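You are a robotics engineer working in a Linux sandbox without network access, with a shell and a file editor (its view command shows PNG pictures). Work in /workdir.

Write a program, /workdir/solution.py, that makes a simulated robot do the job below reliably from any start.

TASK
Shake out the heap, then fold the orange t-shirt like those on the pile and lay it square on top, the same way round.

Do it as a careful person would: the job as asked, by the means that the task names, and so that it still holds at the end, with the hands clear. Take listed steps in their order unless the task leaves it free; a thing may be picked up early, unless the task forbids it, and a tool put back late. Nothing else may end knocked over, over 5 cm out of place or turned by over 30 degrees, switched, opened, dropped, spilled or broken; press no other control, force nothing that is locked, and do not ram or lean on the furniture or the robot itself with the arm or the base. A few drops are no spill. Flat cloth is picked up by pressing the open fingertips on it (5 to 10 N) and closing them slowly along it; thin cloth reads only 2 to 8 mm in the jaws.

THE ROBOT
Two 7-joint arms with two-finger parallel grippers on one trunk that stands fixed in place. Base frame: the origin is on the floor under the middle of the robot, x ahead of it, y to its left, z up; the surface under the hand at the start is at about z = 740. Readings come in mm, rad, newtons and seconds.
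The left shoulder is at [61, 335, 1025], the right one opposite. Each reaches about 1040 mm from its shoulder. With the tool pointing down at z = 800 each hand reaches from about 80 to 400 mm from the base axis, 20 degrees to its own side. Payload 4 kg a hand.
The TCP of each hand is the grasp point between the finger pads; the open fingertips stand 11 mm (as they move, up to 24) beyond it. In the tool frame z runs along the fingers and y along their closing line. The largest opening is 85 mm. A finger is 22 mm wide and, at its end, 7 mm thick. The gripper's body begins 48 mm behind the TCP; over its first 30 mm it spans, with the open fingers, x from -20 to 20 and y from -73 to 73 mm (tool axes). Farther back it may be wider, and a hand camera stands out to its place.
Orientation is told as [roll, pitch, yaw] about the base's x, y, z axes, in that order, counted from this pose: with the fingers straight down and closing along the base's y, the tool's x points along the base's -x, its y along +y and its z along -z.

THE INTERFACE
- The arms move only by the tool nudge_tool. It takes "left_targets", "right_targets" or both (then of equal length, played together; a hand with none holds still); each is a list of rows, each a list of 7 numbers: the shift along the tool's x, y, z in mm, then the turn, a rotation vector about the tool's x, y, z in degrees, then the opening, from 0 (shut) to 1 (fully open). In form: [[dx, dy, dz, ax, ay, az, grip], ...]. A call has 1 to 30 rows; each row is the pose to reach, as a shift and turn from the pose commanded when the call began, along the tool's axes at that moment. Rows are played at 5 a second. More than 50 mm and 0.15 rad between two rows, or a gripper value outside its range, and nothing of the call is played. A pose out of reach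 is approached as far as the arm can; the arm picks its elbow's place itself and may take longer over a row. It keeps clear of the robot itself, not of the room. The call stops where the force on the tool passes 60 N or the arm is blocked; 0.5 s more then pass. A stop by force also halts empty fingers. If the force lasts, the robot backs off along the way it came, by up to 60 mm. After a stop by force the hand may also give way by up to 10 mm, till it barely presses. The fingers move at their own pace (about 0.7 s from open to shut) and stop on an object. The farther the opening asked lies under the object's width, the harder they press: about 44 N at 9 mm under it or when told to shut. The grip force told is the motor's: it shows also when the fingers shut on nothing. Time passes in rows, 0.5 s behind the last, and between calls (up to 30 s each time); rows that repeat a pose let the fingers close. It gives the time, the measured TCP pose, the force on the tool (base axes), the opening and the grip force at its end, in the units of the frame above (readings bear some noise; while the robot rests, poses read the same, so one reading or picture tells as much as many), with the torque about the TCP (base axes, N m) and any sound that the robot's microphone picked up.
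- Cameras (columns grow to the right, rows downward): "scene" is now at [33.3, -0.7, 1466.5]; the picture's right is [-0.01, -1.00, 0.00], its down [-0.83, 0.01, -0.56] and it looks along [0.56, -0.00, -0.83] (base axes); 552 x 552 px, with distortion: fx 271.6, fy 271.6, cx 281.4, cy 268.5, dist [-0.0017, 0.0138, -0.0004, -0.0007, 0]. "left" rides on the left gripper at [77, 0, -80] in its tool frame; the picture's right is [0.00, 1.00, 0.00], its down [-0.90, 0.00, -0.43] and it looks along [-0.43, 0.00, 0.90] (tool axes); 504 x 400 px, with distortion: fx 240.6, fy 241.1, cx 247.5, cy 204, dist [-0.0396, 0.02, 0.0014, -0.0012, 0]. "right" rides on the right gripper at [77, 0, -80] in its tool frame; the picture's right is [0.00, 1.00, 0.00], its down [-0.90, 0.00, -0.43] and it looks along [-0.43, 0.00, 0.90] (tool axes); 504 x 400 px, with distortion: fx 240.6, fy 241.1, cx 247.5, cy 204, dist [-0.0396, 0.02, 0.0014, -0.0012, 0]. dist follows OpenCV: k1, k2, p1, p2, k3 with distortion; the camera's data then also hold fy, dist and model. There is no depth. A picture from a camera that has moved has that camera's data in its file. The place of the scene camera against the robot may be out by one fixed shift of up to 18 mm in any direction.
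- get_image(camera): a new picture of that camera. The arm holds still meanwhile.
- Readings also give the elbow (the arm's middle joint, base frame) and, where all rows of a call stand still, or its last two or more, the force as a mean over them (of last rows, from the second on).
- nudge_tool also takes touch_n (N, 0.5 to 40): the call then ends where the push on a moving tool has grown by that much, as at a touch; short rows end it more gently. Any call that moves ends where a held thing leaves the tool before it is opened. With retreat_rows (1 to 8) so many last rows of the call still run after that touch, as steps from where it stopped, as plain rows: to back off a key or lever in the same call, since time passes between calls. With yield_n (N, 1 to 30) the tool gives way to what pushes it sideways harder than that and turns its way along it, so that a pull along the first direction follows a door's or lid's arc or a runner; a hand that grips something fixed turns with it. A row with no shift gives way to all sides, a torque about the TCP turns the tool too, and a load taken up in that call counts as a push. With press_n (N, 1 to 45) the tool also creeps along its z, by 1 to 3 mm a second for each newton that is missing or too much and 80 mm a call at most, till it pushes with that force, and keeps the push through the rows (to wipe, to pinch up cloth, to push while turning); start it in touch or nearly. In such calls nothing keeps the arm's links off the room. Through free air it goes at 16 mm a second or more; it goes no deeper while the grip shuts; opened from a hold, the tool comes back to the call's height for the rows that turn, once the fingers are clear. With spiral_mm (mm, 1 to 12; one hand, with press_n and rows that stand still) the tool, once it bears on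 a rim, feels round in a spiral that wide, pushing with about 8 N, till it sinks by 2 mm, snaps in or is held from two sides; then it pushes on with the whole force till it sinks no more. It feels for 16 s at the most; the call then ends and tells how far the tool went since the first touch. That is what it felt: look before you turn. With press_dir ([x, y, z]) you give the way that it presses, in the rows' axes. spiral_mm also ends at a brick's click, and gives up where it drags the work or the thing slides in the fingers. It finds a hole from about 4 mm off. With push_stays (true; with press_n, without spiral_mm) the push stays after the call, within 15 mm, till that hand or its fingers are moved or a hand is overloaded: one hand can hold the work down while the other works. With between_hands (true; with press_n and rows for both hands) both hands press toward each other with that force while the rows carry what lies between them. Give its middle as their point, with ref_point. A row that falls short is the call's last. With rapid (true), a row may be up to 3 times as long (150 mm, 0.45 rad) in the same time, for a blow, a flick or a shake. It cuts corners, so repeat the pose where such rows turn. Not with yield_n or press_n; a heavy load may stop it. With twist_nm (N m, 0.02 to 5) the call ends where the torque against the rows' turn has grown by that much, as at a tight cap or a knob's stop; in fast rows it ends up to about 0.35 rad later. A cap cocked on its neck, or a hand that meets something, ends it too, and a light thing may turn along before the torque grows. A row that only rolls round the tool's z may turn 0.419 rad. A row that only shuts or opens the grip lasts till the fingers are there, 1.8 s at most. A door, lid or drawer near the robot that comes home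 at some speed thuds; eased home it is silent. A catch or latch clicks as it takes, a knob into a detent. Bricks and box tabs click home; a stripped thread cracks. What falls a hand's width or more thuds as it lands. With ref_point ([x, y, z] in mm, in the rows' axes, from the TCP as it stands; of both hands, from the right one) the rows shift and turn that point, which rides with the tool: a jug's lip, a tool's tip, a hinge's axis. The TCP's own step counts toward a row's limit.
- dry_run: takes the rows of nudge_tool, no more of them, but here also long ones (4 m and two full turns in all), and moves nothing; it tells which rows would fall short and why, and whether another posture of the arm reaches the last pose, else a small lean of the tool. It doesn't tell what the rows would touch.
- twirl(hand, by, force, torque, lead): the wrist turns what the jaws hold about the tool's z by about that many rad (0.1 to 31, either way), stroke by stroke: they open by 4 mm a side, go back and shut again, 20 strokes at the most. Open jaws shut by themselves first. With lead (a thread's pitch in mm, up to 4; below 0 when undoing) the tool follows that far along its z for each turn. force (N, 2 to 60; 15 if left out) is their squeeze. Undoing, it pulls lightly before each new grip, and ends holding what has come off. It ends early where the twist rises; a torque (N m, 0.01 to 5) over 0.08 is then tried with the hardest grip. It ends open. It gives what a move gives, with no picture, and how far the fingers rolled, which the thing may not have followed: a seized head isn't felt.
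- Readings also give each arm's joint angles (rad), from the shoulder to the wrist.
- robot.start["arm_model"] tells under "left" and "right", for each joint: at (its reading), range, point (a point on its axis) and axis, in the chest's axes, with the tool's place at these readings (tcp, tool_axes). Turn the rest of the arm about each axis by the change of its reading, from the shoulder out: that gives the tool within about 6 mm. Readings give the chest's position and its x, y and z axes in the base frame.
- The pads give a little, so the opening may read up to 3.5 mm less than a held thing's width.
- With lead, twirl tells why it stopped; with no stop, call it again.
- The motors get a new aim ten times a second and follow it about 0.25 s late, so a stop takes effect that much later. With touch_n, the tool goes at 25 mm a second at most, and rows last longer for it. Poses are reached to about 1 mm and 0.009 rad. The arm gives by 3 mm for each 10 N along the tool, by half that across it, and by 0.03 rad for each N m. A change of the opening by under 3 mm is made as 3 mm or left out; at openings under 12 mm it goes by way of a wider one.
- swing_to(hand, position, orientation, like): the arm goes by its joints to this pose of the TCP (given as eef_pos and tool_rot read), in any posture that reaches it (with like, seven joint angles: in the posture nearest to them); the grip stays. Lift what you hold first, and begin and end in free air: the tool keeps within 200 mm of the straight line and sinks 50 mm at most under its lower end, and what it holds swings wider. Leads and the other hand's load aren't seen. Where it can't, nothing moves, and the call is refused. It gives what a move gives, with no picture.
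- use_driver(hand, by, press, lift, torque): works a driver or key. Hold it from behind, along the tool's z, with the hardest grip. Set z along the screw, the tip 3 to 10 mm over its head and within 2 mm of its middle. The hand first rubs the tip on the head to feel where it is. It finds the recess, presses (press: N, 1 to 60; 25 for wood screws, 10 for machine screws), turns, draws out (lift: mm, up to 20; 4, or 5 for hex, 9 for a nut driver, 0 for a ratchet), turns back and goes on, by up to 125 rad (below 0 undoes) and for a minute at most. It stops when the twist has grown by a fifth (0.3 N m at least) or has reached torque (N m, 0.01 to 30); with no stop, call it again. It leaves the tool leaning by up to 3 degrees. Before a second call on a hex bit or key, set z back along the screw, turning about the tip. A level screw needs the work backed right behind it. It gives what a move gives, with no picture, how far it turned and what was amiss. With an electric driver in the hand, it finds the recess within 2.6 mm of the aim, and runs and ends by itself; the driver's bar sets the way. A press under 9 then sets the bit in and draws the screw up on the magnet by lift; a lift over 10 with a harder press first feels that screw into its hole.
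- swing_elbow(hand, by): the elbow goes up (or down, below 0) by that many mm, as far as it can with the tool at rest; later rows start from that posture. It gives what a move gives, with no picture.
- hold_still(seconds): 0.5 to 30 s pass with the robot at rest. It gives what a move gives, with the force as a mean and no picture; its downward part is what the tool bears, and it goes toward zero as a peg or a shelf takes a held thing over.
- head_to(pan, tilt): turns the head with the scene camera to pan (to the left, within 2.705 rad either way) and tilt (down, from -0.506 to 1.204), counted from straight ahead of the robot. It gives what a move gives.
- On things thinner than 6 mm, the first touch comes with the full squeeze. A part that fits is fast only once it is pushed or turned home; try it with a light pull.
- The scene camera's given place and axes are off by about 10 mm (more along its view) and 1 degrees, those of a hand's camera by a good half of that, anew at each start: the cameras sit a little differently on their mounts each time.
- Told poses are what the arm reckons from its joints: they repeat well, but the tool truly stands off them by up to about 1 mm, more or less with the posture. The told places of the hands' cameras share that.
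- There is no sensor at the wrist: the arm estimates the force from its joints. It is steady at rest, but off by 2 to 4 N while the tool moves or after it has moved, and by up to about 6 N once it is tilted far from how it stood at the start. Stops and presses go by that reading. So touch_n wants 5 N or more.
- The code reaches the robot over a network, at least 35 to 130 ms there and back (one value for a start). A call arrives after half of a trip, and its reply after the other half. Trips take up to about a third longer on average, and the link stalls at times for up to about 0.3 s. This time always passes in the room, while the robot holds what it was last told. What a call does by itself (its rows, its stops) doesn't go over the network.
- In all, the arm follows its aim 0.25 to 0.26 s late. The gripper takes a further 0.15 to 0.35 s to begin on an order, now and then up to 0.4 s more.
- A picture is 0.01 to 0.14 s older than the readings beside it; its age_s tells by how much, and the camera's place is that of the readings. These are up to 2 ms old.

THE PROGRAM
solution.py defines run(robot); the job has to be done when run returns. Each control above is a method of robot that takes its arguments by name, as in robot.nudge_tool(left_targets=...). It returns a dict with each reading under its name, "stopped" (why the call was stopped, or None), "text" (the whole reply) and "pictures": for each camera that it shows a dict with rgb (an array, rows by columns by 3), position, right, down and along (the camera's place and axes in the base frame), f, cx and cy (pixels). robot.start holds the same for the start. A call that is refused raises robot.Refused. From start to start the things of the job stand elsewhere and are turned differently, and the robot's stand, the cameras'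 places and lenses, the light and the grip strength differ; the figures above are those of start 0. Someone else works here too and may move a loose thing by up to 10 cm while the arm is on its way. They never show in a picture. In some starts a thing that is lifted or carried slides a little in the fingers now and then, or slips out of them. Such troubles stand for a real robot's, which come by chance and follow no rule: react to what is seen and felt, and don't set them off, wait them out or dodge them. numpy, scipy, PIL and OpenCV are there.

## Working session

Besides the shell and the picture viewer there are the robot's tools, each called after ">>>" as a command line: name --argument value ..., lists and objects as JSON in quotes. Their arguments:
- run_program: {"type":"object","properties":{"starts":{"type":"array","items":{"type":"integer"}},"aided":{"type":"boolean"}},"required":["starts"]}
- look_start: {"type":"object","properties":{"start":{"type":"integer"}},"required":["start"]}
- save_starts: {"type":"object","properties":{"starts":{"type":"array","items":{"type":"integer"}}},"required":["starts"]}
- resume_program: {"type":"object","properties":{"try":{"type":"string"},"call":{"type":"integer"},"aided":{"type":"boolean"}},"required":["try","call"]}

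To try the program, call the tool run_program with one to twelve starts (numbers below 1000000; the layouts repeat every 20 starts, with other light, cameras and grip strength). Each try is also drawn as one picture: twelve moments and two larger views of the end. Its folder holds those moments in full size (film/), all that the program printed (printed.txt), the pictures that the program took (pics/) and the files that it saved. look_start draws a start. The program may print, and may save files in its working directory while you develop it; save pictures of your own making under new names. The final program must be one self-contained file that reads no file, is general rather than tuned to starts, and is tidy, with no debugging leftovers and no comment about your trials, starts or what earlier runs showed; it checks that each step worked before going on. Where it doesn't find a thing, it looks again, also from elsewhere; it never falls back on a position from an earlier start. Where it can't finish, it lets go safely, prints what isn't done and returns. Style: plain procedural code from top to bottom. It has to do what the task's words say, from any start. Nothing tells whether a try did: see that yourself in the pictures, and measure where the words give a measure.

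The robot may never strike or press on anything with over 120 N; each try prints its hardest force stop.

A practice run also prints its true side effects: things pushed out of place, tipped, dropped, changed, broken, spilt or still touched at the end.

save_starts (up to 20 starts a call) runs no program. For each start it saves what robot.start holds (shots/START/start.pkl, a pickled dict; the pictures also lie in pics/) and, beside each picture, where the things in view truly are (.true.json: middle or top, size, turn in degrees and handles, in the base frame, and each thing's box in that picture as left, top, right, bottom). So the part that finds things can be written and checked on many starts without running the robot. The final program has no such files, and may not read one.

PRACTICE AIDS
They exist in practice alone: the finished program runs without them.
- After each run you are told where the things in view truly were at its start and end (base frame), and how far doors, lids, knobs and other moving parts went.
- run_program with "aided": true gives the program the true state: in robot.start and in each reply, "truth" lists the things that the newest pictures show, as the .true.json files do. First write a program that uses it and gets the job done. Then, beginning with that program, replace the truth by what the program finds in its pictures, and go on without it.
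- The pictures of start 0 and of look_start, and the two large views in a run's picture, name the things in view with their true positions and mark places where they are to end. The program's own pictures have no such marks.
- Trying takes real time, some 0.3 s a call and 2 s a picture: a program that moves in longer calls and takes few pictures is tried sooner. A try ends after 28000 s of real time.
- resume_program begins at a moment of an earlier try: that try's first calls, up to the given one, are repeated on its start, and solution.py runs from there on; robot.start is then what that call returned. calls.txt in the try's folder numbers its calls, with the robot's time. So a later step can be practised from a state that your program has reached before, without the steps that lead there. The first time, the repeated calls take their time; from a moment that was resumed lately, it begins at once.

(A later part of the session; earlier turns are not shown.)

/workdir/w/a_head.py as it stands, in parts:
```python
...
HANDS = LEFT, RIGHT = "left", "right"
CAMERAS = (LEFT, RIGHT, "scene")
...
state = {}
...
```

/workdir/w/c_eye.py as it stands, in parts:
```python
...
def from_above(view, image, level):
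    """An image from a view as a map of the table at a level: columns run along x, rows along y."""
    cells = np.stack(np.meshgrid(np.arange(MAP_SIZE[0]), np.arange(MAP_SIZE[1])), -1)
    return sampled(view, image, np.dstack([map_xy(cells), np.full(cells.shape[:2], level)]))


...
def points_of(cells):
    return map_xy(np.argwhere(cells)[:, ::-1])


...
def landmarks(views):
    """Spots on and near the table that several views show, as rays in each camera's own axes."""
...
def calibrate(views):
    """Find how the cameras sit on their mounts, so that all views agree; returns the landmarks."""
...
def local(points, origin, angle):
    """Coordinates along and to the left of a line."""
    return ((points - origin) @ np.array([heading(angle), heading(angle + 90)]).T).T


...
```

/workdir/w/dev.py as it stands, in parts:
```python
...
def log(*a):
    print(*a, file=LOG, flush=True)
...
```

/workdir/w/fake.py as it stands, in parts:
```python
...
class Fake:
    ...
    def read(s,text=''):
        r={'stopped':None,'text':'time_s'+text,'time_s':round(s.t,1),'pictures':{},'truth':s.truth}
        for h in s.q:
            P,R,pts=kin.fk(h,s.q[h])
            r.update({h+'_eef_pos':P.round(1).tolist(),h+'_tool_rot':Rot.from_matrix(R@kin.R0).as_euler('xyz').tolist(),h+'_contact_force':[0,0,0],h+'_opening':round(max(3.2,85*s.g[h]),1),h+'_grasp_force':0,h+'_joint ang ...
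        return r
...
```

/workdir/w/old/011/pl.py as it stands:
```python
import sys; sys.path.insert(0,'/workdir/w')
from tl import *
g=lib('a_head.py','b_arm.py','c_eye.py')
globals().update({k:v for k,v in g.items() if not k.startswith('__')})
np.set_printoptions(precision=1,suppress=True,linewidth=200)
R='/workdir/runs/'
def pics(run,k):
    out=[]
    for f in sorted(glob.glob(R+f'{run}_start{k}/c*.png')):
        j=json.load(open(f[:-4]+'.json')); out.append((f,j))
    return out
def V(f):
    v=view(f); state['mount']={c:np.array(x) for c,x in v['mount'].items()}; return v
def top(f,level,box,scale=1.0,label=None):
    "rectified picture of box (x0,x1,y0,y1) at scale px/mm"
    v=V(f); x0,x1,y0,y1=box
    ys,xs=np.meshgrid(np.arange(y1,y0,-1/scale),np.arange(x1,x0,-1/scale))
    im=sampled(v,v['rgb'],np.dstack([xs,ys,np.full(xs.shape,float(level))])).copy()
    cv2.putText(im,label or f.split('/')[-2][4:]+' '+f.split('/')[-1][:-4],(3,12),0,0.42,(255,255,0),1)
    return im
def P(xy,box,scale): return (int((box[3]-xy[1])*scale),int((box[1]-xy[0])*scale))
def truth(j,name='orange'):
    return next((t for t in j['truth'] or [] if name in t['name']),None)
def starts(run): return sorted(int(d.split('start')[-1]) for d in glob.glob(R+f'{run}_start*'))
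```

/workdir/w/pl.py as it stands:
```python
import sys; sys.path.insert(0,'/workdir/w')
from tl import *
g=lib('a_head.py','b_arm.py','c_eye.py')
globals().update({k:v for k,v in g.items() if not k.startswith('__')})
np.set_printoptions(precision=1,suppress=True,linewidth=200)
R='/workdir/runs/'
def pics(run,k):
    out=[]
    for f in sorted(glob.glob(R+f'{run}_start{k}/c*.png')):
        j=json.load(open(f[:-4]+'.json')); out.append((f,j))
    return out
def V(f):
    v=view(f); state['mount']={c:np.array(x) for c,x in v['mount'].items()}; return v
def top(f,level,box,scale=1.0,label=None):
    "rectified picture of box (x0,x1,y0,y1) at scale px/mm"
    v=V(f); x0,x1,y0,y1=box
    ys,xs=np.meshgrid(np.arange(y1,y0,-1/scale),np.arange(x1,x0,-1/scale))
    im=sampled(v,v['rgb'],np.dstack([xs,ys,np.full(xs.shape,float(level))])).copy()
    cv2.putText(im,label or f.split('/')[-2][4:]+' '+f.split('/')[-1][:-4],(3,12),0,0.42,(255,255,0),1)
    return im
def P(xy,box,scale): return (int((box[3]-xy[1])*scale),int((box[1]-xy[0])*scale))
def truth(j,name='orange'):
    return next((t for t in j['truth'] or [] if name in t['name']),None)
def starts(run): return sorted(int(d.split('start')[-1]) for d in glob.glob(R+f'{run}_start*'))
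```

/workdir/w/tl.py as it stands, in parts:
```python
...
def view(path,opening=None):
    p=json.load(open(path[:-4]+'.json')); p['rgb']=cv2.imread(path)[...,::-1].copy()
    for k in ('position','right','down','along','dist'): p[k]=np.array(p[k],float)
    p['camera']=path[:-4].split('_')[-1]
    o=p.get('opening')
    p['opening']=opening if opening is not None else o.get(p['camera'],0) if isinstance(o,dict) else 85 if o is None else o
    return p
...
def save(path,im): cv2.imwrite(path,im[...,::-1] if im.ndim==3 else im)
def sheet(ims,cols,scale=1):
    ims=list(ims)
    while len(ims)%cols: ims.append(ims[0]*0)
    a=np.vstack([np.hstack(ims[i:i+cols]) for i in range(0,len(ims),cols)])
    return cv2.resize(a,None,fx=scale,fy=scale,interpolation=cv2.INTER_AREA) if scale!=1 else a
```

View /workdir/w/tmp/o.png

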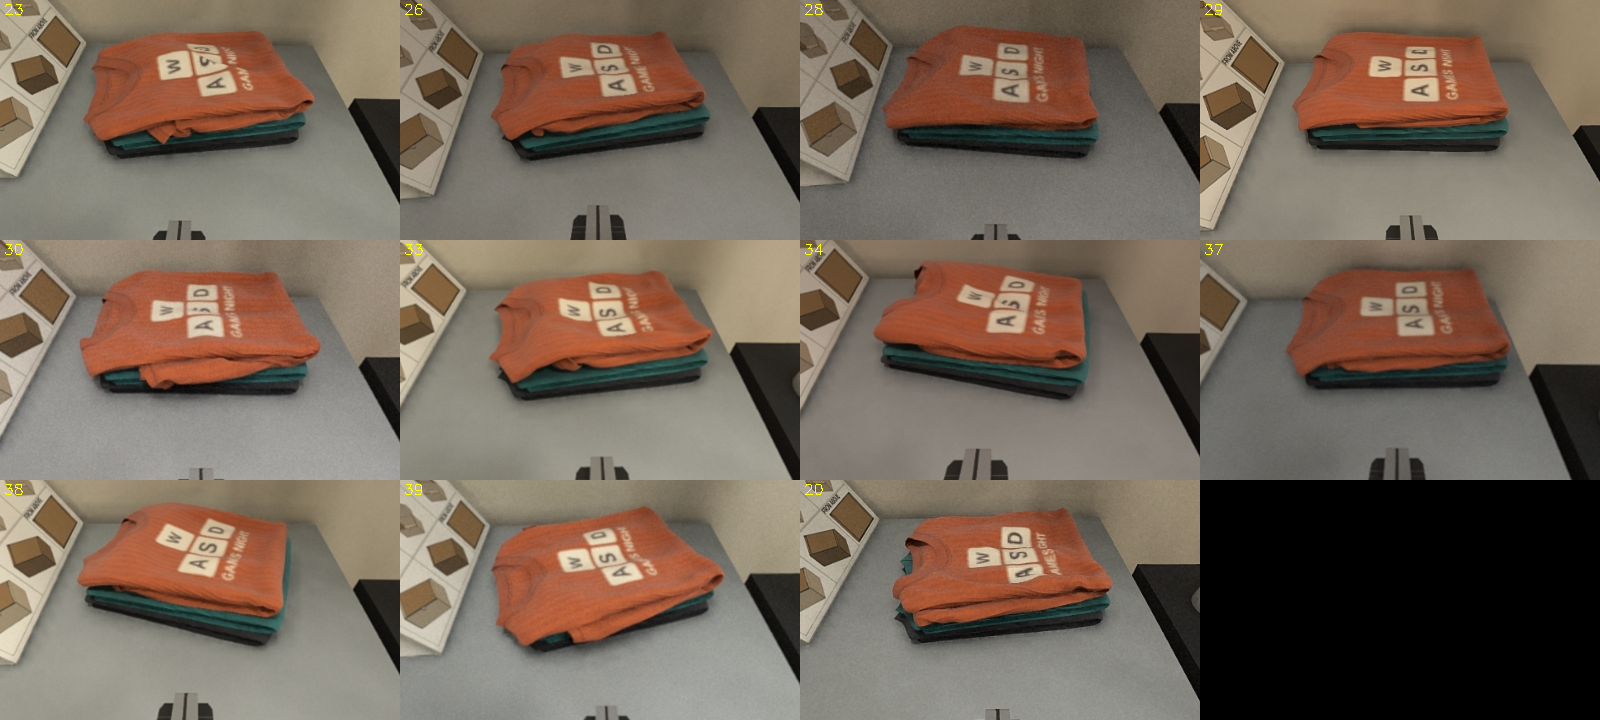

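```bash
cd /workdir/w; cat > tmp/r8.py <<'E'
import sys,re,glob
run=sys.argv[1]
for d in sorted(glob.glob(f'/workdir/runs/{run}_start*'),key=lambda s:int(s.split('start')[-1])):
    out=d.split('start')[-1].rjust(3)+' '
    L=open(d+'/log.txt').read().split('\n'); first=True
    for i,l in enumerate(L):
        if l.startswith('  > fold_side'): out+='\n     '+l.split(',')[-1][:-1].ljust(6); first=True
        if 'pinch<fold_side' in l and 'rows 10' in l and not re.search(r' o4\d',l): out+=' o'+re.search(r' o([\d.]+)',l).group(1)
        if 'DEV held edge' in l and first: out+=' held '+l.split('edge')[1]; first=False
        if 'DEV edge' in l: out+=' -> '+l.split('DEV edge')[1]
        if 'tuck_sleeve = True' in l: out+=' TUCK'
        if 'pinch<fold_across' in l and 'rows 10' in l: out+='\n      across o'+str(re.findall(r' o([\d.]+)',l))
        if 'DEV spare' in l and 'across' in out.split('\n')[-1]: out+=' sp '+re.search(r'float64\(([-\d]+)',l).group(1)
        if '< take_crease' in l: out+=l.split('=')[1]
        if 'TROUBLE' in l: out+=l
    print(out)
E
python tmp/r8.py 012; python - <<'E'
import sys; sys.path.insert(0,'/workdir/w')
from pl import *
ims=[]
for k in (34,38,30,29):
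    A=pics('012',k)
    F=[(f,j) for f,j in A if j['who'][-2:]==['fold_across','draw_in']]
    for f,j in (F[0],F[-1]):
        ims.append(top(f,754,(190,930,-290,450),0.54,f"{k}"))
save('/workdir/w/tmp/o.png',sheet(ims,4))
E
```

```text
 20 
      left  o3.2 o4.7 held  [37.1 38.7 40.4] ->  left [ -2.9 -25.3 -37.6]
      right o4.0 o4.7 held  [13.3 16.9  8.9] TUCK ->  right [-1.2  6.8  2.9]
      across o['5.8', '4.7'] sp 17 sp 0 ({left: [130.7  85. ], right: [ 141.8 -109.2]}, -4.6, 355.2, 273.8)
 23 
      left  o2.8 o3.6 held  [27.1 12.3  3. ] ->  left [ 4.9  0.3 -3.7]
      right o5.2 o3.6 held  [12.5 16.  12.1] ->  right [0.5 5.7 1.8]
      across o['5.2', '6.0'] sp 3 ({left: [139.1  67. ], right: [134.7 -90.7]}, -1.3, 355.1, 270.2)
 26 
      left  o3.6 o4.4 held  [14.   5.6  3.9] ->  left [2.6 1.9 2.6]
      right o3.6 o4.0 held  [11.9  5.7  1.7] ->  right [0.5 3.2 1.4]
      across o['6.8', '3.2'] sp 14 sp 0 ({left: [130.2  77.8], right: [ 139.4 -101.4]}, 3.1, 356.9, 266.6)
 28 
      left  o3.7 o3.9 held  [3.8 4.2 5.7] ->  left [4.9 1.3 2.7]
      right o6.0 o3.2 held  [16.9 22.6 18.9] ->  right [3.1 9.5 0.7]
      across o['6.0', '6.4'] sp 1 ({left: [126.8  85. ], right: [ 137.8 -109.4]}, 2.4, 354.7, 274.3)
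 29 
      left  o3.6 o3.1 held  [ 8.  -0.5  1.2] ->  left [ 4.2 -0.4  1.1]
      right o4.8 o4.8 held  [13.7  8.5 -3.6] ->  right [-0.8  1.7  0.4]
      across o['6.7', '3.6'] sp 9 sp 0 ({left: [135.1  81.4], right: [ 131.8 -100.7]}, -2.5, 353.5, 261.5)
 30 
      left  o2.8 o3.7 held  [4.6 1.2 1. ] ->  left [ 4.1 -1.2 -2. ]
      right o4.0 o4.3 held  [21.  15.   8.4] ->  right [-2.9  1.   0.3]
      across o['4.3', '4.3'] sp 24 sp 0 ({left: [149.4  95.2], right: [ 131.7 -108.2]}, -2.7, 371.6, 272.3)
 33 
      left  o2.9 o3.1 held  [11.7  3.1  0.6] ->  left [ 3.5 -1.1 -2.9]
      right o3.9 o3.6 held  [ 13.7  11.1 -14.8] ->  right [0.6 1.3 7.1]
      across o['6.8', '4.7'] sp 7 sp 0 ({left: [135.8  82.9], right: [ 132.4 -107.4]}, -5.9, 350.2, 273.7)
 34 
      left  o5.1 o2.9 held  [-5.9  8.   7.4] ->  left [-5.   6.2 -0.6]
      right o2.1 o3.6 held  [20.3 18.4 10.2] ->  right [-0.4  3.  -9.1]
      across o['6.5', '6.1'] sp 0 ({left: [130.5  69.8], right: [123.7 -88.2]}, -2.8, 336.9, 263.5)
 36 
      left  o3.7 o3.7 held  [29.8 27.9 32.7] ->  left [ -5.  -22.9 -45.4]
      right o4.1 o4.4 held  [16.3 16.5 16.3] ->  right [2.3 1.5 1.2]
      across o['5.1', '5.1']
 37 
      left  o3.6 o4.8 held  [9.6 3.7 1.2] ->  left [ 3.6 -0.3  1.2]
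      right o4.3 o6.5 held  [16.8 19.7  9.2] ->  right [1.6 5.7 4.4]
      across o['6.0', '6.0'] sp 0 ({left: [131.6  87.5], right: [ 136.2 -106.6]}, -2.1, 352.5, 274.4)
 38 
      left  o3.4 o3.4 held  [10.3  2.4 -0.3] ->  left [ 4.9  1.6 -0.3]
      right o3.4 o4.2 held  [ 13.4  10.6 -30. ] ->  right [ 2.4 -0.4 -0. ]
      across o['4.2', '6.1'] sp 0 ({left: [132.6  87.5], right: [ 128.3 -104.8]}, -4.3, 342.2, 270.2)
 39 
      left  o2.8 o5.2 held  [11.9  1.3 -8. ] ->  left [ 1.9 -0.2 -8. ]
      right o3.6 o6.4 held  [17.  21.1 15.8] ->  right [ 1.   5.1 -1.5]
      across o['6.0', '4.8'] sp 20 sp 0 ({left: [142.5  89.5], right: [ 135. -104.]}, 3.5, 363.1, 270.5)
```

View /workdir/w/tmp/o.png

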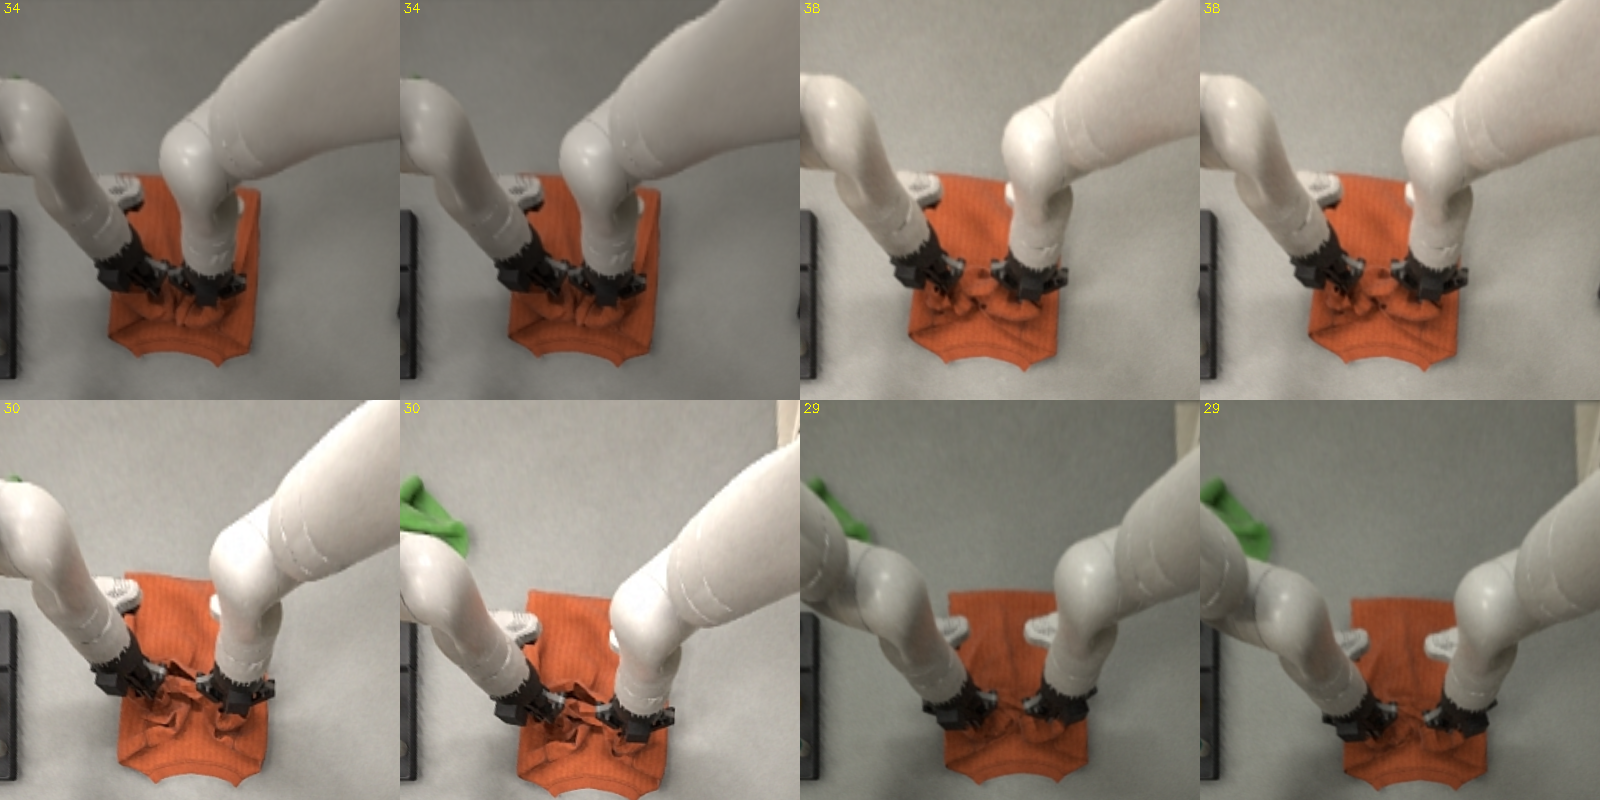

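```bash
cd /workdir/w; python - <<'E'
import sys; sys.path.insert(0,'/workdir/w')
from pl import *
ims=[]
for k in (20,36,23):
    A=pics('012',k)
    i0=[i for i,(f,j) in enumerate(A) if j['who'][-2:]==['fold_side','draw_in']][0]
    box=(190,930,-290,450)
    ims.append(top(A[i0-4][0],748,box,0.54))
    ims.append(top(A[i0][0],754,box,0.54))
    i=i0
    while A[i+1][1]['who'][-1:]==['draw_in']: i+=1
    ims.append(top(A[i][0],754,box,0.54))
    ims.append(top(A[i+2][0],748,box,0.54))
    print(k,[ (np.round(A[n][1]['tips']['left']),np.round(A[n][1]['tips']['right'])) for n in range(i0,i+1)])
save('/workdir/w/tmp/o.png',sheet(ims,4))
E
grep -A32 -m1 "> fold_side" ../runs/012_start20/log.txt | sed -e 's/ J\[.*//' | cut -c1-220
```

```text
20 [(array([866., 159., 747.]), array([378., 146., 773.])), (array([867., 115., 747.]), array([378., 102., 773.])), (array([866., 100., 747.]), array([378.,  60., 774.]))]
36 [(array([874., 127., 755.]), array([385., 146., 773.])), (array([872.,  83., 752.]), array([384., 101., 773.])), (array([872.,  67., 752.]), array([383.,  79., 772.]))]
23 [(array([867., 115., 750.]), array([390., 120., 774.])), (array([867., 115., 750.]), array([388.,  79., 774.])), (array([866., 114., 750.]), array([388.,  59., 774.]))]
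  > fold_side(<76776 pts [ 214. -174.]..[902. 352.]>, 0, left)
  < fold_line = ([209.6 210.8], 0.1)
#68 [141.4|2541] fold_side |l [427, 480, 1201, 0, 0, 1] F[0, 0, -1] o0.0 g25 rows 3
#69 [144.2|2545] fold_side |r [386, 342, 947, 16, 2, 10] F[0, -2, -1] o42.5 g0 rows 6
  > pinch({right: [382.2 343.5 779.2  15.8   2.8  10.1   0.5]}, {right: [ 0. -1.]})
#70 [146.3|2554] pinch<fold_side |r [382, 343, 779, 16, 2, 10] F[-1, -1, 0] o42.5 g0 rows 5
#71 [149.4|2597] pinch<fold_side |r [386, 324, 768, 16, 2, 10] F[-1, -2, 6] o3.2 g31 rows 10
#72 [150.8|2623] fold_side |r [387, 305, 783, 0, 27, 10] F[-1, -2, -1] o2.9 g31 rows 3
  DEV sleeve right
#73 [150.8|2626] fold_side shot right own [[889, 312, 742], [904, -109, 742], [392, -161, 741], [372, 280, 742]] neck [245.0, 69.0, 742.0] open 0.88 top 781.0
#74 [152.8|2669] fold_side |l [860, 308, 944, 28, 0, 0] F[-1, 0, -1] o42.5 g0 rows 6
  > pinch({left: [857.5 303.  774.2  28.    0.    0.1   0.5]}, {left: [ 0. -1.]})
#75 [154.3|2704] pinch<fold_side |l [859, 303, 775, 28, 0, 0] F[1, 1, -1] o42.5 g0 rows 4
#76 [157.6|2781] pinch<fold_side |l [861, 282, 768, 29, 0, 1] F[0, 0, 10] o4.7 g10 rows 10
#77 [160.9|2852] fold_side |l [864, 159, 774, 28, 0, 1] F[0, -1, 0] o4.0 g31 |r [378, 135, 797, 0, 28, -1] F[0, -1, 0] o2.9 g31 rows 10
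#78 [160.9|2855] draw_in<fold_side shot scene own [[895, 163, 748], [904, -109, 742], [392, -161, 741], [341, 173, 754]] neck [246.0, 69.0, 742.0] open 0.7 top 794.0
  DEV held edge [37.1 38.7 40.4]
  DEV spare {'right': np.float64(37.60056180622972), 'left': np.float64(41.069738723382706)}
#79 [163.0|2903] draw_in<fold_side |l [865, 115, 774, 28, 0, 0] F[0, 0, 0] o4.0 g31 |r [378, 90, 797, 0, 28, -1] F[0, 1, 1] o2.9 g31 rows 3
#80 [163.0|2906] draw_in<fold_side shot scene own [[895, 119, 748], [904, -109, 742], [392, -161, 741], [340, 143, 754]] neck [246.0, 69.0, 742.0] open 0.66 top 797.0
  DEV held edge [23.1 22.7  8.4]
  DEV spare {'right': np.float64(22.907144457855416), 'left': np.float64(8.15643679203669)}
#81 [164.3|2936] draw_in<fold_side |l [864, 100, 773, 28, 0, 0] F[0, 0, 0] o4.0 g31 |r [378, 48, 798, 0, 28, -1] F[2, 1, -1] o2.9 g31 rows 3
#82 [164.3|2939] draw_in<fold_side shot scene own [[895, 105, 748], [902, -113, 742], [392, -161, 741], [339, 102, 754]] neck [246.0, 69.0, 742.0] open 0.64 top 798.0
  DEV held edge [  1.1   2.7 -11.6]
  DEV spare {'right': np.float64(1.4965801873533318), 'left': np.float64(-11.004449987197548)}
  DEV sleeve right
#83 [164.3|2944] fold_side shot right own [[895, 105, 748], [902, -113, 742], [392, -161, 741], [339, 102, 754]] neck [246.0, 69.0, 742.0] open 0.64 top 798.0
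#84 [165.9|2973] let_go<fold_side |l [864, 100, 774, 28, 0, 0] F[1, 0, -1] o25.9 g0 |r [378, 49, 798, 0, 28, -1] F[2, 1, -1] o25.9 g0 rows 1
#85 [167.2|2995] fold_side |l [866, 66, 863, 31, 0, 1] F[0, 0, -1] o25.9 g0 |r [377, 14, 887, 0, 28, -1] F[1, -1, 0] o25.9 g0 rows 3
  < fold_side = ([209.6 210.8], 0.1)
#86 [169.8|3005] survey |l [477, 211, 1280, 25, 0, 0] F[0, -1, -2] o0.0 g25 |r [479, -80, 1281, 25, 0, 0] F[0, -2, -1] o0.0 g25 rows 8
#87 [172.4|3007] survey |l [477, 212, 1280, 25, 0, 0] F[0, 0, 0] o0.0 g24 |r [479, -80, 1281, 25, 0, 0] F[1, -2, 0] o0.0 g25 swing_to
```

View /workdir/w/tmp/o.png

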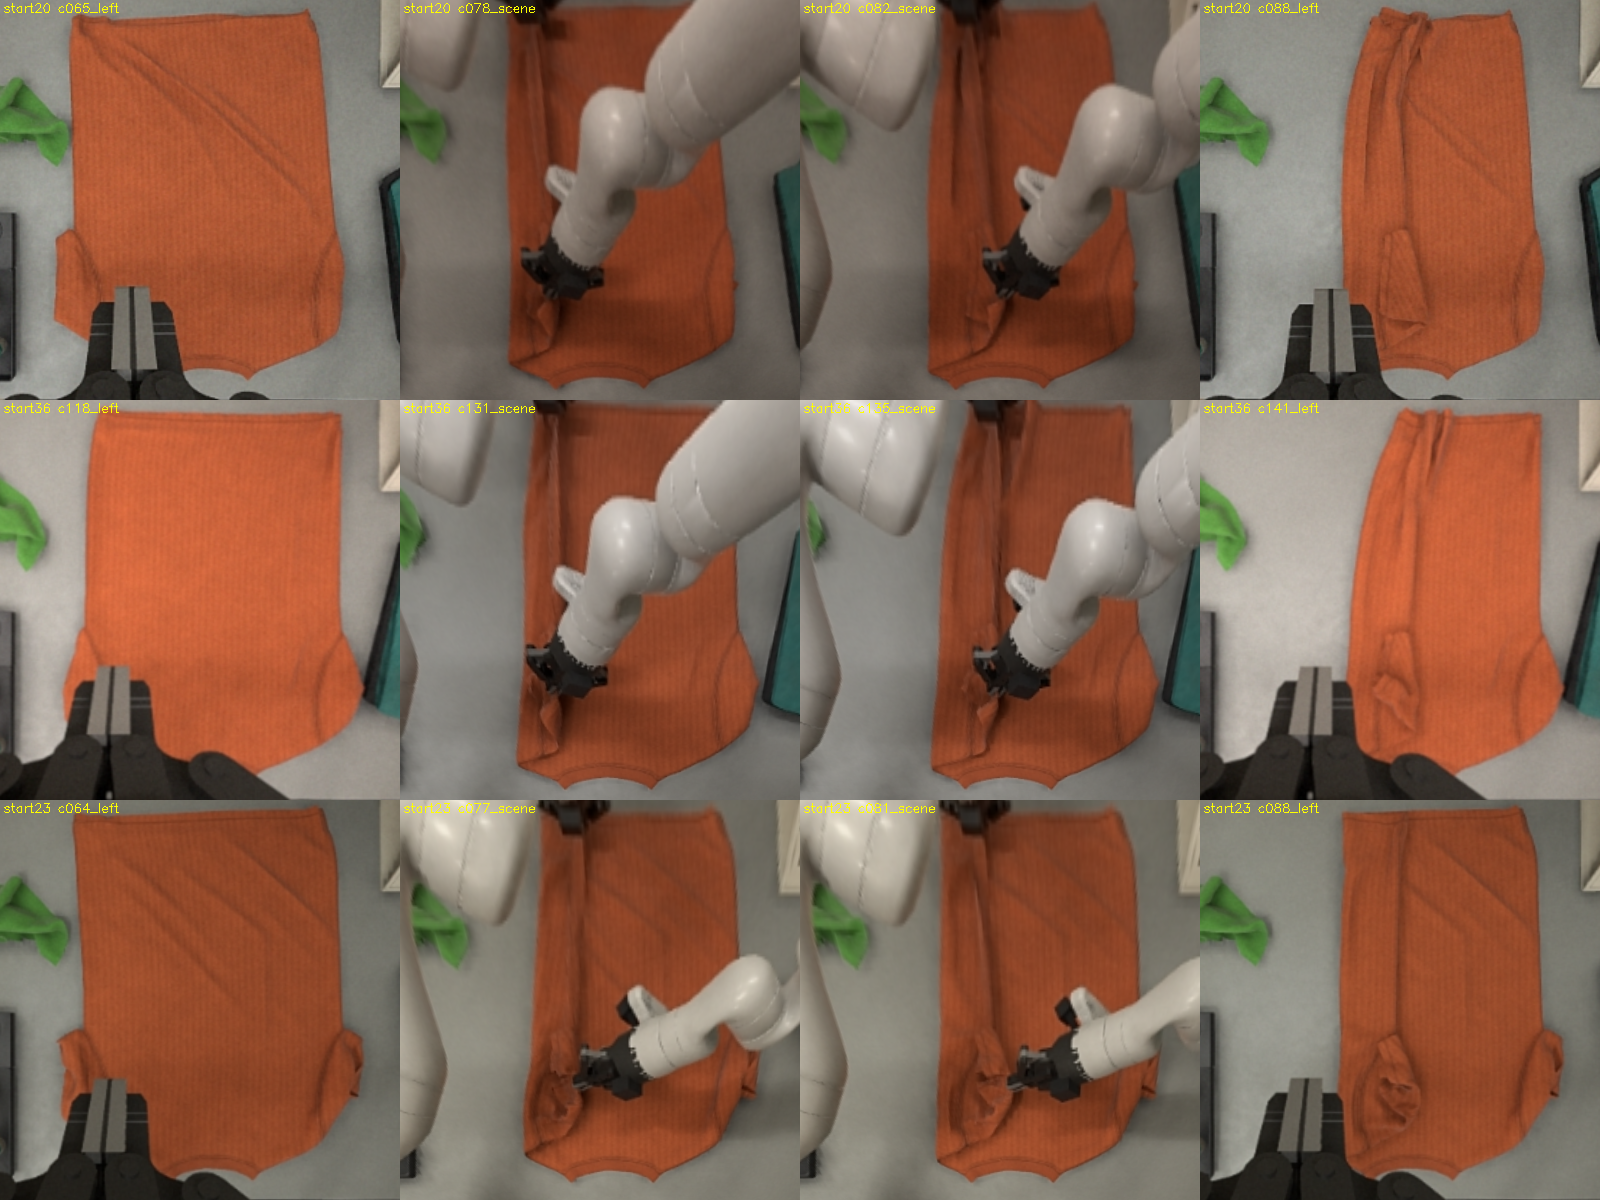

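```bash
cd /workdir/w; for d in ../runs/012_start* ; do echo -n "$(basename $d) "; grep -h "< calibrate" $d/log.txt | cut -c15-80 | tr '\n' ' '; tail -1 $d/log.txt | sed -e 's/array//g' | cut -c1-230; done; cat tl.py; ls ../runs/012_start20 | head -30; ls ../runs/012_start20/pics | head
```

```text
012_start20 = <103 pts [ 190.9 -688.5  737.3]..[633.9 630.8 796.3]> mount {'left': ([-1.4, -1.6,  3.7, -0.4, -0.5, -0.5]), 'right': ([-8.3,  3.2, -2.4,  1. ,  0.4, -0.1]), 'scene': ([38.2,  9.3, -6.6, -0.1,  1.5,  0.4])} pile ([ 463.9 -408.2], 8.9, 355.4, 272.1) 777.932982947342 truth {'name': 'fo
012_start23 = <130 pts [ 193.6 -691.4  737.8]..[711.1 628.  799.3]> mount {'left': ([ 7.6,  1.6, -4.7, -0.1, -0.1, -0. ]), 'right': ([ -2.8,   1.7, -12.1,  -0.2,  -0.1,   0.5]), 'scene': ([-3.5,  1.5, 17.4, -0.3, -0.1,  0.1])} pile ([ 490.7 -452.3], 9.3, 352.9, 271.3) 777.2768928763825 truth {'nam
012_start26 = <132 pts [ 192.6 -689.2  733.2]..[749.  657.  791.9]> mount {'left': ([-1.3,  3. , -7.1, -0. ,  0.1, -0.5]), 'right': ([ 2.3,  2.3,  4.2, -0.5,  0.2, -0. ]), 'scene': ([-2.8,  1.6, 23.2, -0. , -0.5,  0.6])} pile ([ 481.1 -488.4], 11.8, 353.8, 270.9) 771.7557853472105 truth {'name': '
012_start28 = <125 pts [ 195.5 -616.5  742.3]..[727.8 637.8 799.8]> mount {'left': ([-1.6, -4.6, -9. ,  0.2, -0.3, -0.1]), 'right': ([ 5.3, 13.6,  1.1, -0.2,  0.5,  0.2]), 'scene': ([-3.1, -0.5, -7.6,  0.2,  0.3,  0.3])} pile ([ 504.1 -469.9], -3.7, 352.2, 271.0) 779.9040123027755 truth {'name': '
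012_start29 = <122 pts [ 189.1 -620.7  725.1]..[734.8 661.7 786.4]> mount {'left': ([ -8.2, -16. ,  -3.1,   1.5,   0.1,  -0.8]), 'right': ([ 6.3,  1.6, 13. , -0.6,  0.7, -0.2]), 'scene': ([-2.5, 16.8, 32.6, -0.1,  0.4, -0.8])} pile ([ 493.1 -540. ], 0.2, 346.3, 268.0) 769.1289001067221 truth {'nam
012_start30 = <120 pts [ 192.8 -690.3  739.1]..[663.5 626.4 795.2]> mount {'left': ([-2.7, -0.8,  2.6, -0.4, -0.2,  0.3]), 'right': ([-1.3,  2.7, -8.2,  0.1, -0.8,  0.3]), 'scene': ([11.6,  6.9, 11.1,  0.8, -0.4, -0.5])} pile ([ 476.  -509.6], 1.1, 353.6, 273.1) 778.314339155972 truth {'name': 'fo
012_start33 = <125 pts [ 188.6 -667.   739.3]..[750.6 630.9 803.7]> mount {'left': ([-2.5,  1.5, -8.3,  0.2, -0.3, -0.2]), 'right': ([-3.6,  7.5,  0.5,  0.1, -0.4, -0.7]), 'scene': ([-6.2,  2. ,  2. , -0. ,  0.6, -0.3])} pile ([ 444.4 -469.5], 9.4, 350.3, 271.8) 781.2151773316693 truth {'name': 'f
012_start34 = <135 pts [ 190.4 -685.8  739.4]..[701.2 659.7 792.9]> mount {'left': ([ 6.4,  1.4, 11.2,  0.8, -0.2, -0.3]), 'right': ([-0.5,  2.3, -1.3,  0.1, -0.2, -0.6]), 'scene': ([10.2,  4. ,  9.5,  0.6,  0.1,  0.2])} pile ([ 466.5 -462.5], -12.5, 350.1, 269.1) 775.3472823807876 truth {'name': 
012_start36 = <106 pts [ 192.8 -498.1  738.7]..[632.4 629.  793.9]> mount {'left': ([ 5.6,  2.3, -2.7,  0.2, -0.5, -0. ]), 'right': ([ 0.8,  5.8, -8.4,  0.2,  0.4, -0.6]), 'scene': ([41.8,  4.7, -5.7,  0.3,  2.1, -0.1])} pile ([ 497.4 -392.5], -12.2, 354.7, 273.5) 775.2267642148362 truth {'name': 
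012_start37 = <120 pts [ 239.2 -626.9  735.1]..[711.7 625.6 796.7]> mount {'left': ([-1.1,  8.7, -3.6, -0.3,  0.1,  0.3]), 'right': ([ 1.9, -0.2, -9.4, -0. ,  0. , -0.1]), 'scene': ([-7.7,  1.7, 10.1, -0.1,  0.1, -0.5])} pile ([ 411.1 -544.5], 3.7, 353.7, 269.0) 776.1845366227853 truth {'name': 'f
012_start38 = <121 pts [ 191.4 -691.6  738.8]..[676.4 630.8 795.6]> mount {'left': ([ 3.8, -3.2, -0.3,  1. ,  0.1, -0.1]), 'right': ([4.4, 2.7, 6.2, 0.6, 0.2, 0.4]), 'scene': ([  6.9,   2.5, -11.4,   0.4,   1.4,   0.4])} pile ([ 492.  -471.6], -16.0, 353.7, 272.9) 773.4761504144448 truth {'name': 
012_start39 = <122 pts [ 194.  -613.7  738. ]..[702.7 657.2 795.6]> mount {'left': ([ -4.4,  -5.2, -12.3,   0.1,   0.3,  -0.6]), 'right': ([-1.2, -0.6, -3.5,  0.5, -0.2, -0.3]), 'scene': ([ 6. , -1.3, -7.5,  0.1,  0.1,  0.5])} pile ([ 481.3 -434. ], 18.4, 352.9, 272.9) 776.246160524643 truth {'nam
import numpy as np,cv2,json,glob,os,sys,time,pickle
G={}
def lib(*files):
    exec(''.join(open('/workdir/w/'+f).read() for f in files),G); G['state']['mount']={c:np.zeros(6) for c in G['CAMERAS']}; return G
def view(path,opening=None):
    p=json.load(open(path[:-4]+'.json')); p['rgb']=cv2.imread(path)[...,::-1].copy()
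    for k in ('position','right','down','along','dist'): p[k]=np.array(p[k],float)
    p['camera']=path[:-4].split('_')[-1]
    o=p.get('opening')
    p['opening']=opening if opening is not None else o.get(p['camera'],0) if isinstance(o,dict) else 85 if o is None else o
    return p
def show(m):
    "map -> picture with x up, y left"
    return np.ascontiguousarray(np.swapaxes(m,0,1)[::-1,::-1])
def px(xy):
    c=(np.asarray(xy[:2],float)-G['MAP_CORNER'])/G['CELL']; return (int(round(G['MAP_SIZE'][1]-1-c[1])),int(round(G['MAP_SIZE'][0]-1-c[0])))
def save(path,im): cv2.imwrite(path,im[...,::-1] if im.ndim==3 else im)
def sheet(ims,cols,scale=1):
    ims=list(ims)
    while len(ims)%cols: ims.append(ims[0]*0)
    a=np.vstack([np.hstack(ims[i:i+cols]) for i in range(0,len(ims),cols)])
    return cv2.resize(a,None,fx=scale,fy=scale,interpolation=cv2.INTER_AREA) if scale!=1 else a
c005_left.json
c005_left.png
c006_right.json
c006_right.png
c008_left.json
c008_left.png
c009_right.json
c009_right.png
c011_left.json
c011_left.png
c012_right.json
c012_right.png
c013_scene.json
c013_scene.png
c016_left.json
c016_left.png
c017_right.json
c017_right.png
c018_scene.json
c018_scene.png
c024_scene.json
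c024_scene.png
c026_right.json
c026_right.png
c033_scene.json
c033_scene.png
c037_right.json
c037_right.png
c044_scene.json
c044_scene.png
000_left.json
000_left.png
000_right.json
000_right.png
000_scene.json
000_scene.png
007_left.json
007_left.png
008_right.json
008_right.png
```

```bash
cd /workdir/w; cat > tmp/c1.py <<'E'
import sys; sys.path.insert(0,'/workdir/w')
from pl import *
def calviews(run,k):
    d=R+f'{run}_start{k}/'
    A=pics(run,k)
    vs=[view(d+f'pics/000_{h}.png',85) for h in HANDS]+[view(f) for f,j in A if j['who']==['wake_up']]
    return vs
if __name__=='__main__':
    ims=[]
    for a in sys.argv[1:]:
        run,k=a.split(':')
        vs=calviews(run,k); state['mount']={c:np.zeros(6) for c in CAMERAS}
        T=landmarks(vs); im=vs[-1]['rgb'].copy(); v=vs[-1]
        S=T[T[:,-1].any(axis=1),-1]
        for r in S: cv2.circle(im,(int(v['f']*r[0]/r[2]+v['cx']),int(v['f']*r[1]/r[2]+v['cy'])),3,(255,255,0),1)
        calibrate(vs); print(a,len(T),len(S),state['mount']['scene'])
        ims.append(im)
    save('/workdir/w/tmp/o.png',sheet(ims,3))
E
python tmp/c1.py 012:20 012:36 012:23 012:29 012:34 012:38
```

```text
012:20 126 87 [38.2  9.3 -6.6 -0.1  1.5  0.4]
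012:36 132 91 [41.8  4.7 -5.7  0.3  2.1 -0.1]
012:23 140 121 [-3.5  1.5 17.4 -0.3 -0.1  0.1]
012:29 140 107 [-2.5 16.8 32.6 -0.1  0.4 -0.8]
012:34 146 122 [10.2  4.   9.5  0.6  0.1  0.2]
012:38 136 112 [  6.9   2.5 -11.4   0.4   1.4   0.4]
```

View /workdir/w/tmp/o.png

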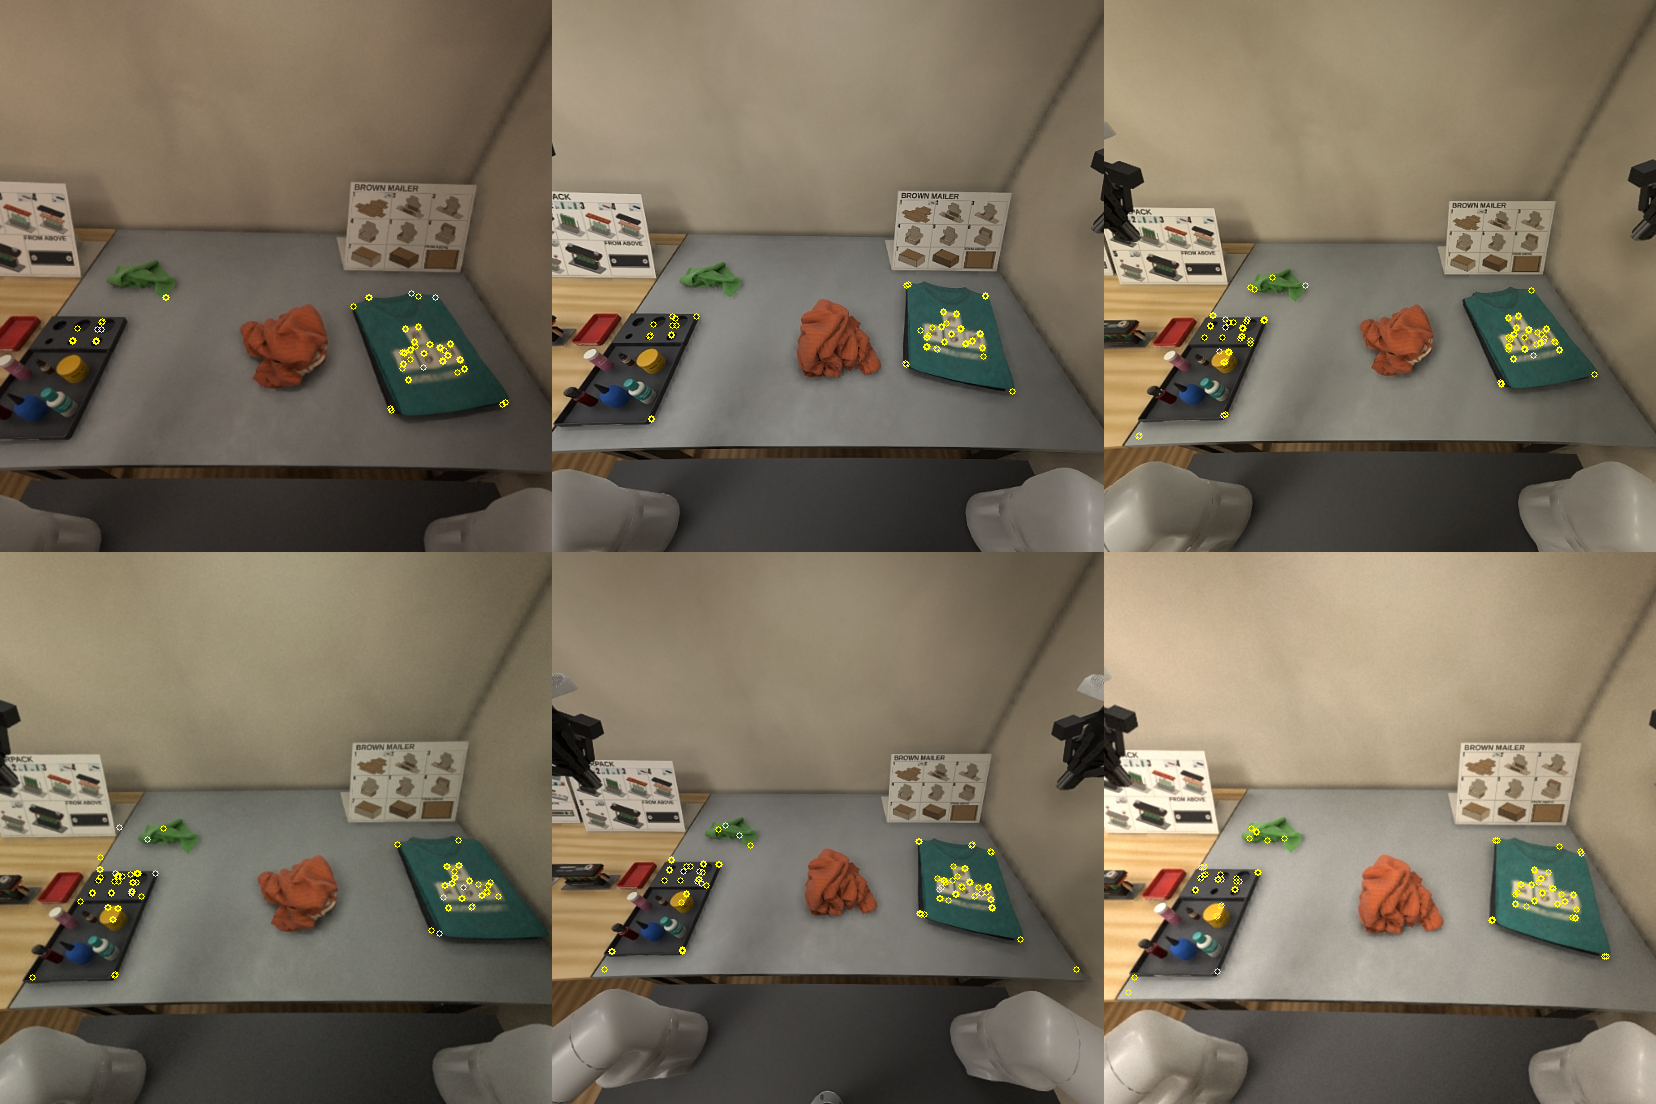

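```bash
cd /workdir/w; cat > tmp/c2.py <<'E'
import sys; sys.path.insert(0,'/workdir/w'); sys.path.insert(0,'/workdir/w/tmp')
from pl import *
from c1 import calviews
import pickle
cases=[(r,k) for r in ('010','011','012') for k in starts(r)]
def green(v): return cv2.inRange(cv2.cvtColor(v['rgb'],cv2.COLOR_RGB2HSV),(35,90,40),(65,255,255))//255
def score(vs,run,k):
    v=vs[-1]
    m=from_above(v,green(v).astype(np.float32),755)>0.5
    p=points_of(m); p=p[(abs(p[:,0]-700)<170)&(abs(p[:,1]-430)<200)]
    t=[truth(jj,'teal') for _,jj in pics(run,k) if truth(jj,'teal')][-1]; c=np.array(t['centre'][:2]); a=t['yaw']+90
    # print centre of the pile
    def pc(v):
        g=cv2.cvtColor(v['rgb'],cv2.COLOR_RGB2HSV); w=from_above(v,((g[...,0]<35)&(g[...,2]>70)).astype(np.float32),778)>0.5
        q=local(points_of(w),c,a).T; return q[(abs(q[:,0])<125)&(abs(q[:,1])<105)].mean(0)
    m2=from_above(vs[-3],green(vs[-3]).astype(np.float32),755)>0.5
    return np.r_[p.mean(0),pc(v),pc(vs[-2])]
if __name__=='__main__':
    out=[]
    for run,k in cases:
        vs=calviews(run,k); state['mount']={c:np.zeros(6) for c in CAMERAS}
        s0=score(vs,run,k); t0=time.time()
        marks=calibrate(vs); s=score(vs,run,k)
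        out.append(np.r_[s,s0]); print(run,k,len(marks),state['mount']['scene'],s,s0[:4],round(time.time()-t0,1),flush=True)
    out=np.array(out); med=np.median(out,0); print('median',med,'\nrms',np.sqrt(((out-med)**2).mean(0)),'\nmax',abs(out-med).max(0))
E
time python tmp/c2.py
```

```text
010 0 125 [-15.6   9.6  -2.5   0.2   0.2   0.7] [701.1 434.8 -40.9   3.1 -38.8   1. ] [726.6 422.5 -35.7 -15.4] 0.8
010 4 126 [-1.7 -0.5 13.3  0.1 -0.2 -0.7] [703.5 428.4 -36.5  -1.4 -36.6  -5.7] [697.2 433.6 -31.9 -14.1] 0.9
010 8 115 [-3.9  8.9  1.1  1.2 -0.5  0.7] [705.9 432.4 -35.3  -2.5 -39.4   0.1] [754.2 454.5 -10.4  -2.1] 0.7
010 9 118 [-9.1 20.3  5.   0.1  0.1  0.7] [698.9 432.4 -40.6   5.8 -38.6   3.4] [735.8 434.3 -24.9 -15.4] 0.7
010 12 130 [-0.4 14.1 -0.3  0.9  1.7 -1.3] [698.7 432.1 -37.2   0.7 -36.4   0.5] [726.7 402.6  -5.1 -36.6] 0.8
010 13 123 [-1.8  0.   1.   1.3 -0.  -0.4] [700.6 432.8 -36.1   0.6 -37.2   1.4] [726.3 439.1 -14.1 -14.4] 0.9
010 14 128 [-8.4 14.3 -6.1  0.7 -0.  -0.2] [699.6 428.9 -36.    0.7 -32.8   0.5] [734.1 428.2  -2.1  -8.4] 0.8
010 15 124 [ 6.8 -2.9 33.   1.4  0.3  1. ] [705.4 435.3 -32.7  -1.8 -32.7   0.7] [741.8 462.4 -34.9 -15.3] 0.8
010 16 120 [ 3.6  1.3 -9.6  1.9 -0.6  0. ] [702.6 433.5 -36.4   1.  -40.1   2.5] [750.8 459.8  -0.4  16.4] 0.8
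010 17 127 [ 15.9  12.6 -23.9  -0.1   0.5   0.9] [695.8 430.3 -44.5   6.4 -35.    2.1] [721.3 434.4 -32.6  24.6] 0.8
010 18 138 [ 2.4  4.1 -0.1  0.2  0.2  0.3] [700.4 426.9 -36.   -0.3 -36.9   1.3] [714.7 429.9 -31.2  -0. ] 0.8
010 19 134 [-13.4   4.8  22.3   0.2  -0.2  -0.1] [705.5 432.2 -37.7   1.  -40.7  -0.1] [714.1 434.  -41.9 -21.4] 0.7
011 1 111 [ 7.9  4.   8.   0.1 -0.9 -0.7] [703.8 431.8 -36.5  -1.5 -38.6  -1.1] [703.7 461.6 -27.   11.5] 0.8
011 2 130 [-4.9  6.6  1.4  0.7  0.6  0.8] [700.3 426.9 -38.1   0.8 -35.9   0.3] [734.  422.1 -28.5 -11.9] 0.8
011 3 115 [15.8 29.7 11.   0.7 -0.1  0.1] [723.6 451.  -32.4  -4.3 -34.7  -0.7] [782.3 493.8   8.1 -15.9] 0.7
011 4 124 [-1.7  0.1 13.3  0.1 -0.2 -0.7] [703.2 428.6 -36.3  -1.1 -38.3  -2.8] [697.3 433.5 -32.1 -14.5] 0.8
011 5 133 [-8.5  9.   8.9  0.6 -0.2 -0.1] [706.4 430.  -34.3  -3.6 -32.2  -2.9] [731.3 436.  -16.9 -21.8] 0.8
011 6 127 [-10.2   6.7  -0.8   1.3   1.1   0.5] [701.  431.3 -38.    4.2 -33.1   0.5] [745.7 411.6 -23.4 -29.1] 0.8
011 7 112 [-1.8 15.8 10.6  0.1  0.3  0.5] [704.5 429.  -35.8   0.1 -34.5   1. ] [734.3 435.1 -23.2 -15.4] 0.7
011 10 126 [ 1.2 10.9  5.   0.8 -0.2  0.7] [701.3 431.6 -40.5   0.7 -36.7   0.9] [740.8 452.1 -23.4  -1.2] 0.7
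011 11 120 [ 2.1  4.4 -0.3  0.4 -0.6 -0.1] [701.9 431.2 -37.5   2.8 -37.2   0.6] [715.1 450.  -22.2   9.3] 0.8
011 12 120 [ 2.9 11.9  3.5  1.2  1.9 -1.4] [695.5 430.1 -38.2   2.2 -36.    0.4] [726.7 402.6  -5.2 -36.5] 0.8
011 15 119 [ 7.6  0.  32.9  1.2  0.4  0.9] [705.1 434.4 -33.5  -1.  -32.9   0.7] [742.  461.5 -34.2 -15.7] 0.8
011 17 125 [ 15.3  16.2 -24.9  -0.4   0.5   0.9] [697.4 431.4 -44.7   6.6 -35.7   2. ] [721.3 434.4 -32.6  24.6] 0.9
012 20 103 [38.2  9.3 -6.6 -0.1  1.5  0.4] [723.9 487.9 -40.5   1.  -35.    0.8] [739.6 495.1 -33.9  15.4] 0.9
012 23 130 [-3.5  1.5 17.4 -0.3 -0.1  0.1] [707.5 434.3 -36.5   1.4 -37.9   1.3] [701.6 439.2 -48.1  -4.4] 0.8
012 26 132 [-2.8  1.6 23.2 -0.  -0.5  0.6] [701.5 429.9 -37.9   3.9 -37.5   0.9] [706.8 450.5 -48.5   4.9] 0.8
012 28 125 [-3.1 -0.5 -7.6  0.2  0.3  0.3] [705.  430.6 -37.4  -1.9 -35.6  -1.2] [714.3 421.4 -35.   -5.2] 0.8
012 29 122 [-2.5 16.8 32.6 -0.1  0.4 -0.8] [699.4 428.  -42.9   7.6 -42.9   4.4] [709.2 434.4 -26.6 -29.3] 0.9
012 30 120 [11.6  6.9 11.1  0.8 -0.4 -0.5] [701.1 430.5 -37.6  -1.5 -34.8  -1. ] [722.8 461.4 -14.7  -0.6] 0.8
012 33 125 [-6.2  2.   2.  -0.   0.6 -0.3] [707.9 435.6 -33.9  -1.1 -36.6   2.3] [707.9 418.2 -35.3 -19.6] 0.8
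012 34 135 [10.2  4.   9.5  0.6  0.1  0.2] [702.1 428.6 -38.1   0.8 -40.5   1.1] [721.6 446.4 -30.    3.5] 0.9
012 36 106 [41.8  4.7 -5.7  0.3  2.1 -0.1] [725.9 481.6 -36.3   0.7 -38.8   1.2] [738.7 477.7 -29.    7.3] 0.8
012 37 120 [-7.7  1.7 10.1 -0.1  0.1 -0.5] [700.6 428.8 -34.5  -0.5 -38.7   0.1] [696.  421.8 -33.7 -20.1] 0.8
012 38 121 [  6.9   2.5 -11.4   0.4   1.4   0.4] [703.4 430.2 -40.8   1.2 -35.3  -0.6] [721.3 409.8 -32.1  -8.8] 0.7
012 39 122 [ 6.  -1.3 -7.5  0.1  0.1  0.5] [704.  429.8 -36.    0.3 -33.6  -1.2] [710.  432.3 -34.1  10.8] 0.8
median [702.4 431.2 -36.9   0.7 -36.6   0.7 724.6 434.4 -29.5 -10.4 -38.5   1.5] 
rms [ 7.  13.2  3.   2.7  2.5  1.8 18.2 22.5 13.4 15.8  4.8  5.3] 
max [23.5 56.7  7.8  6.9  6.3  6.4 57.8 60.7 37.6 35.  16.1 10.5]
real	0m34.186s
user	0m43.063s
sys	0m3.978s
```

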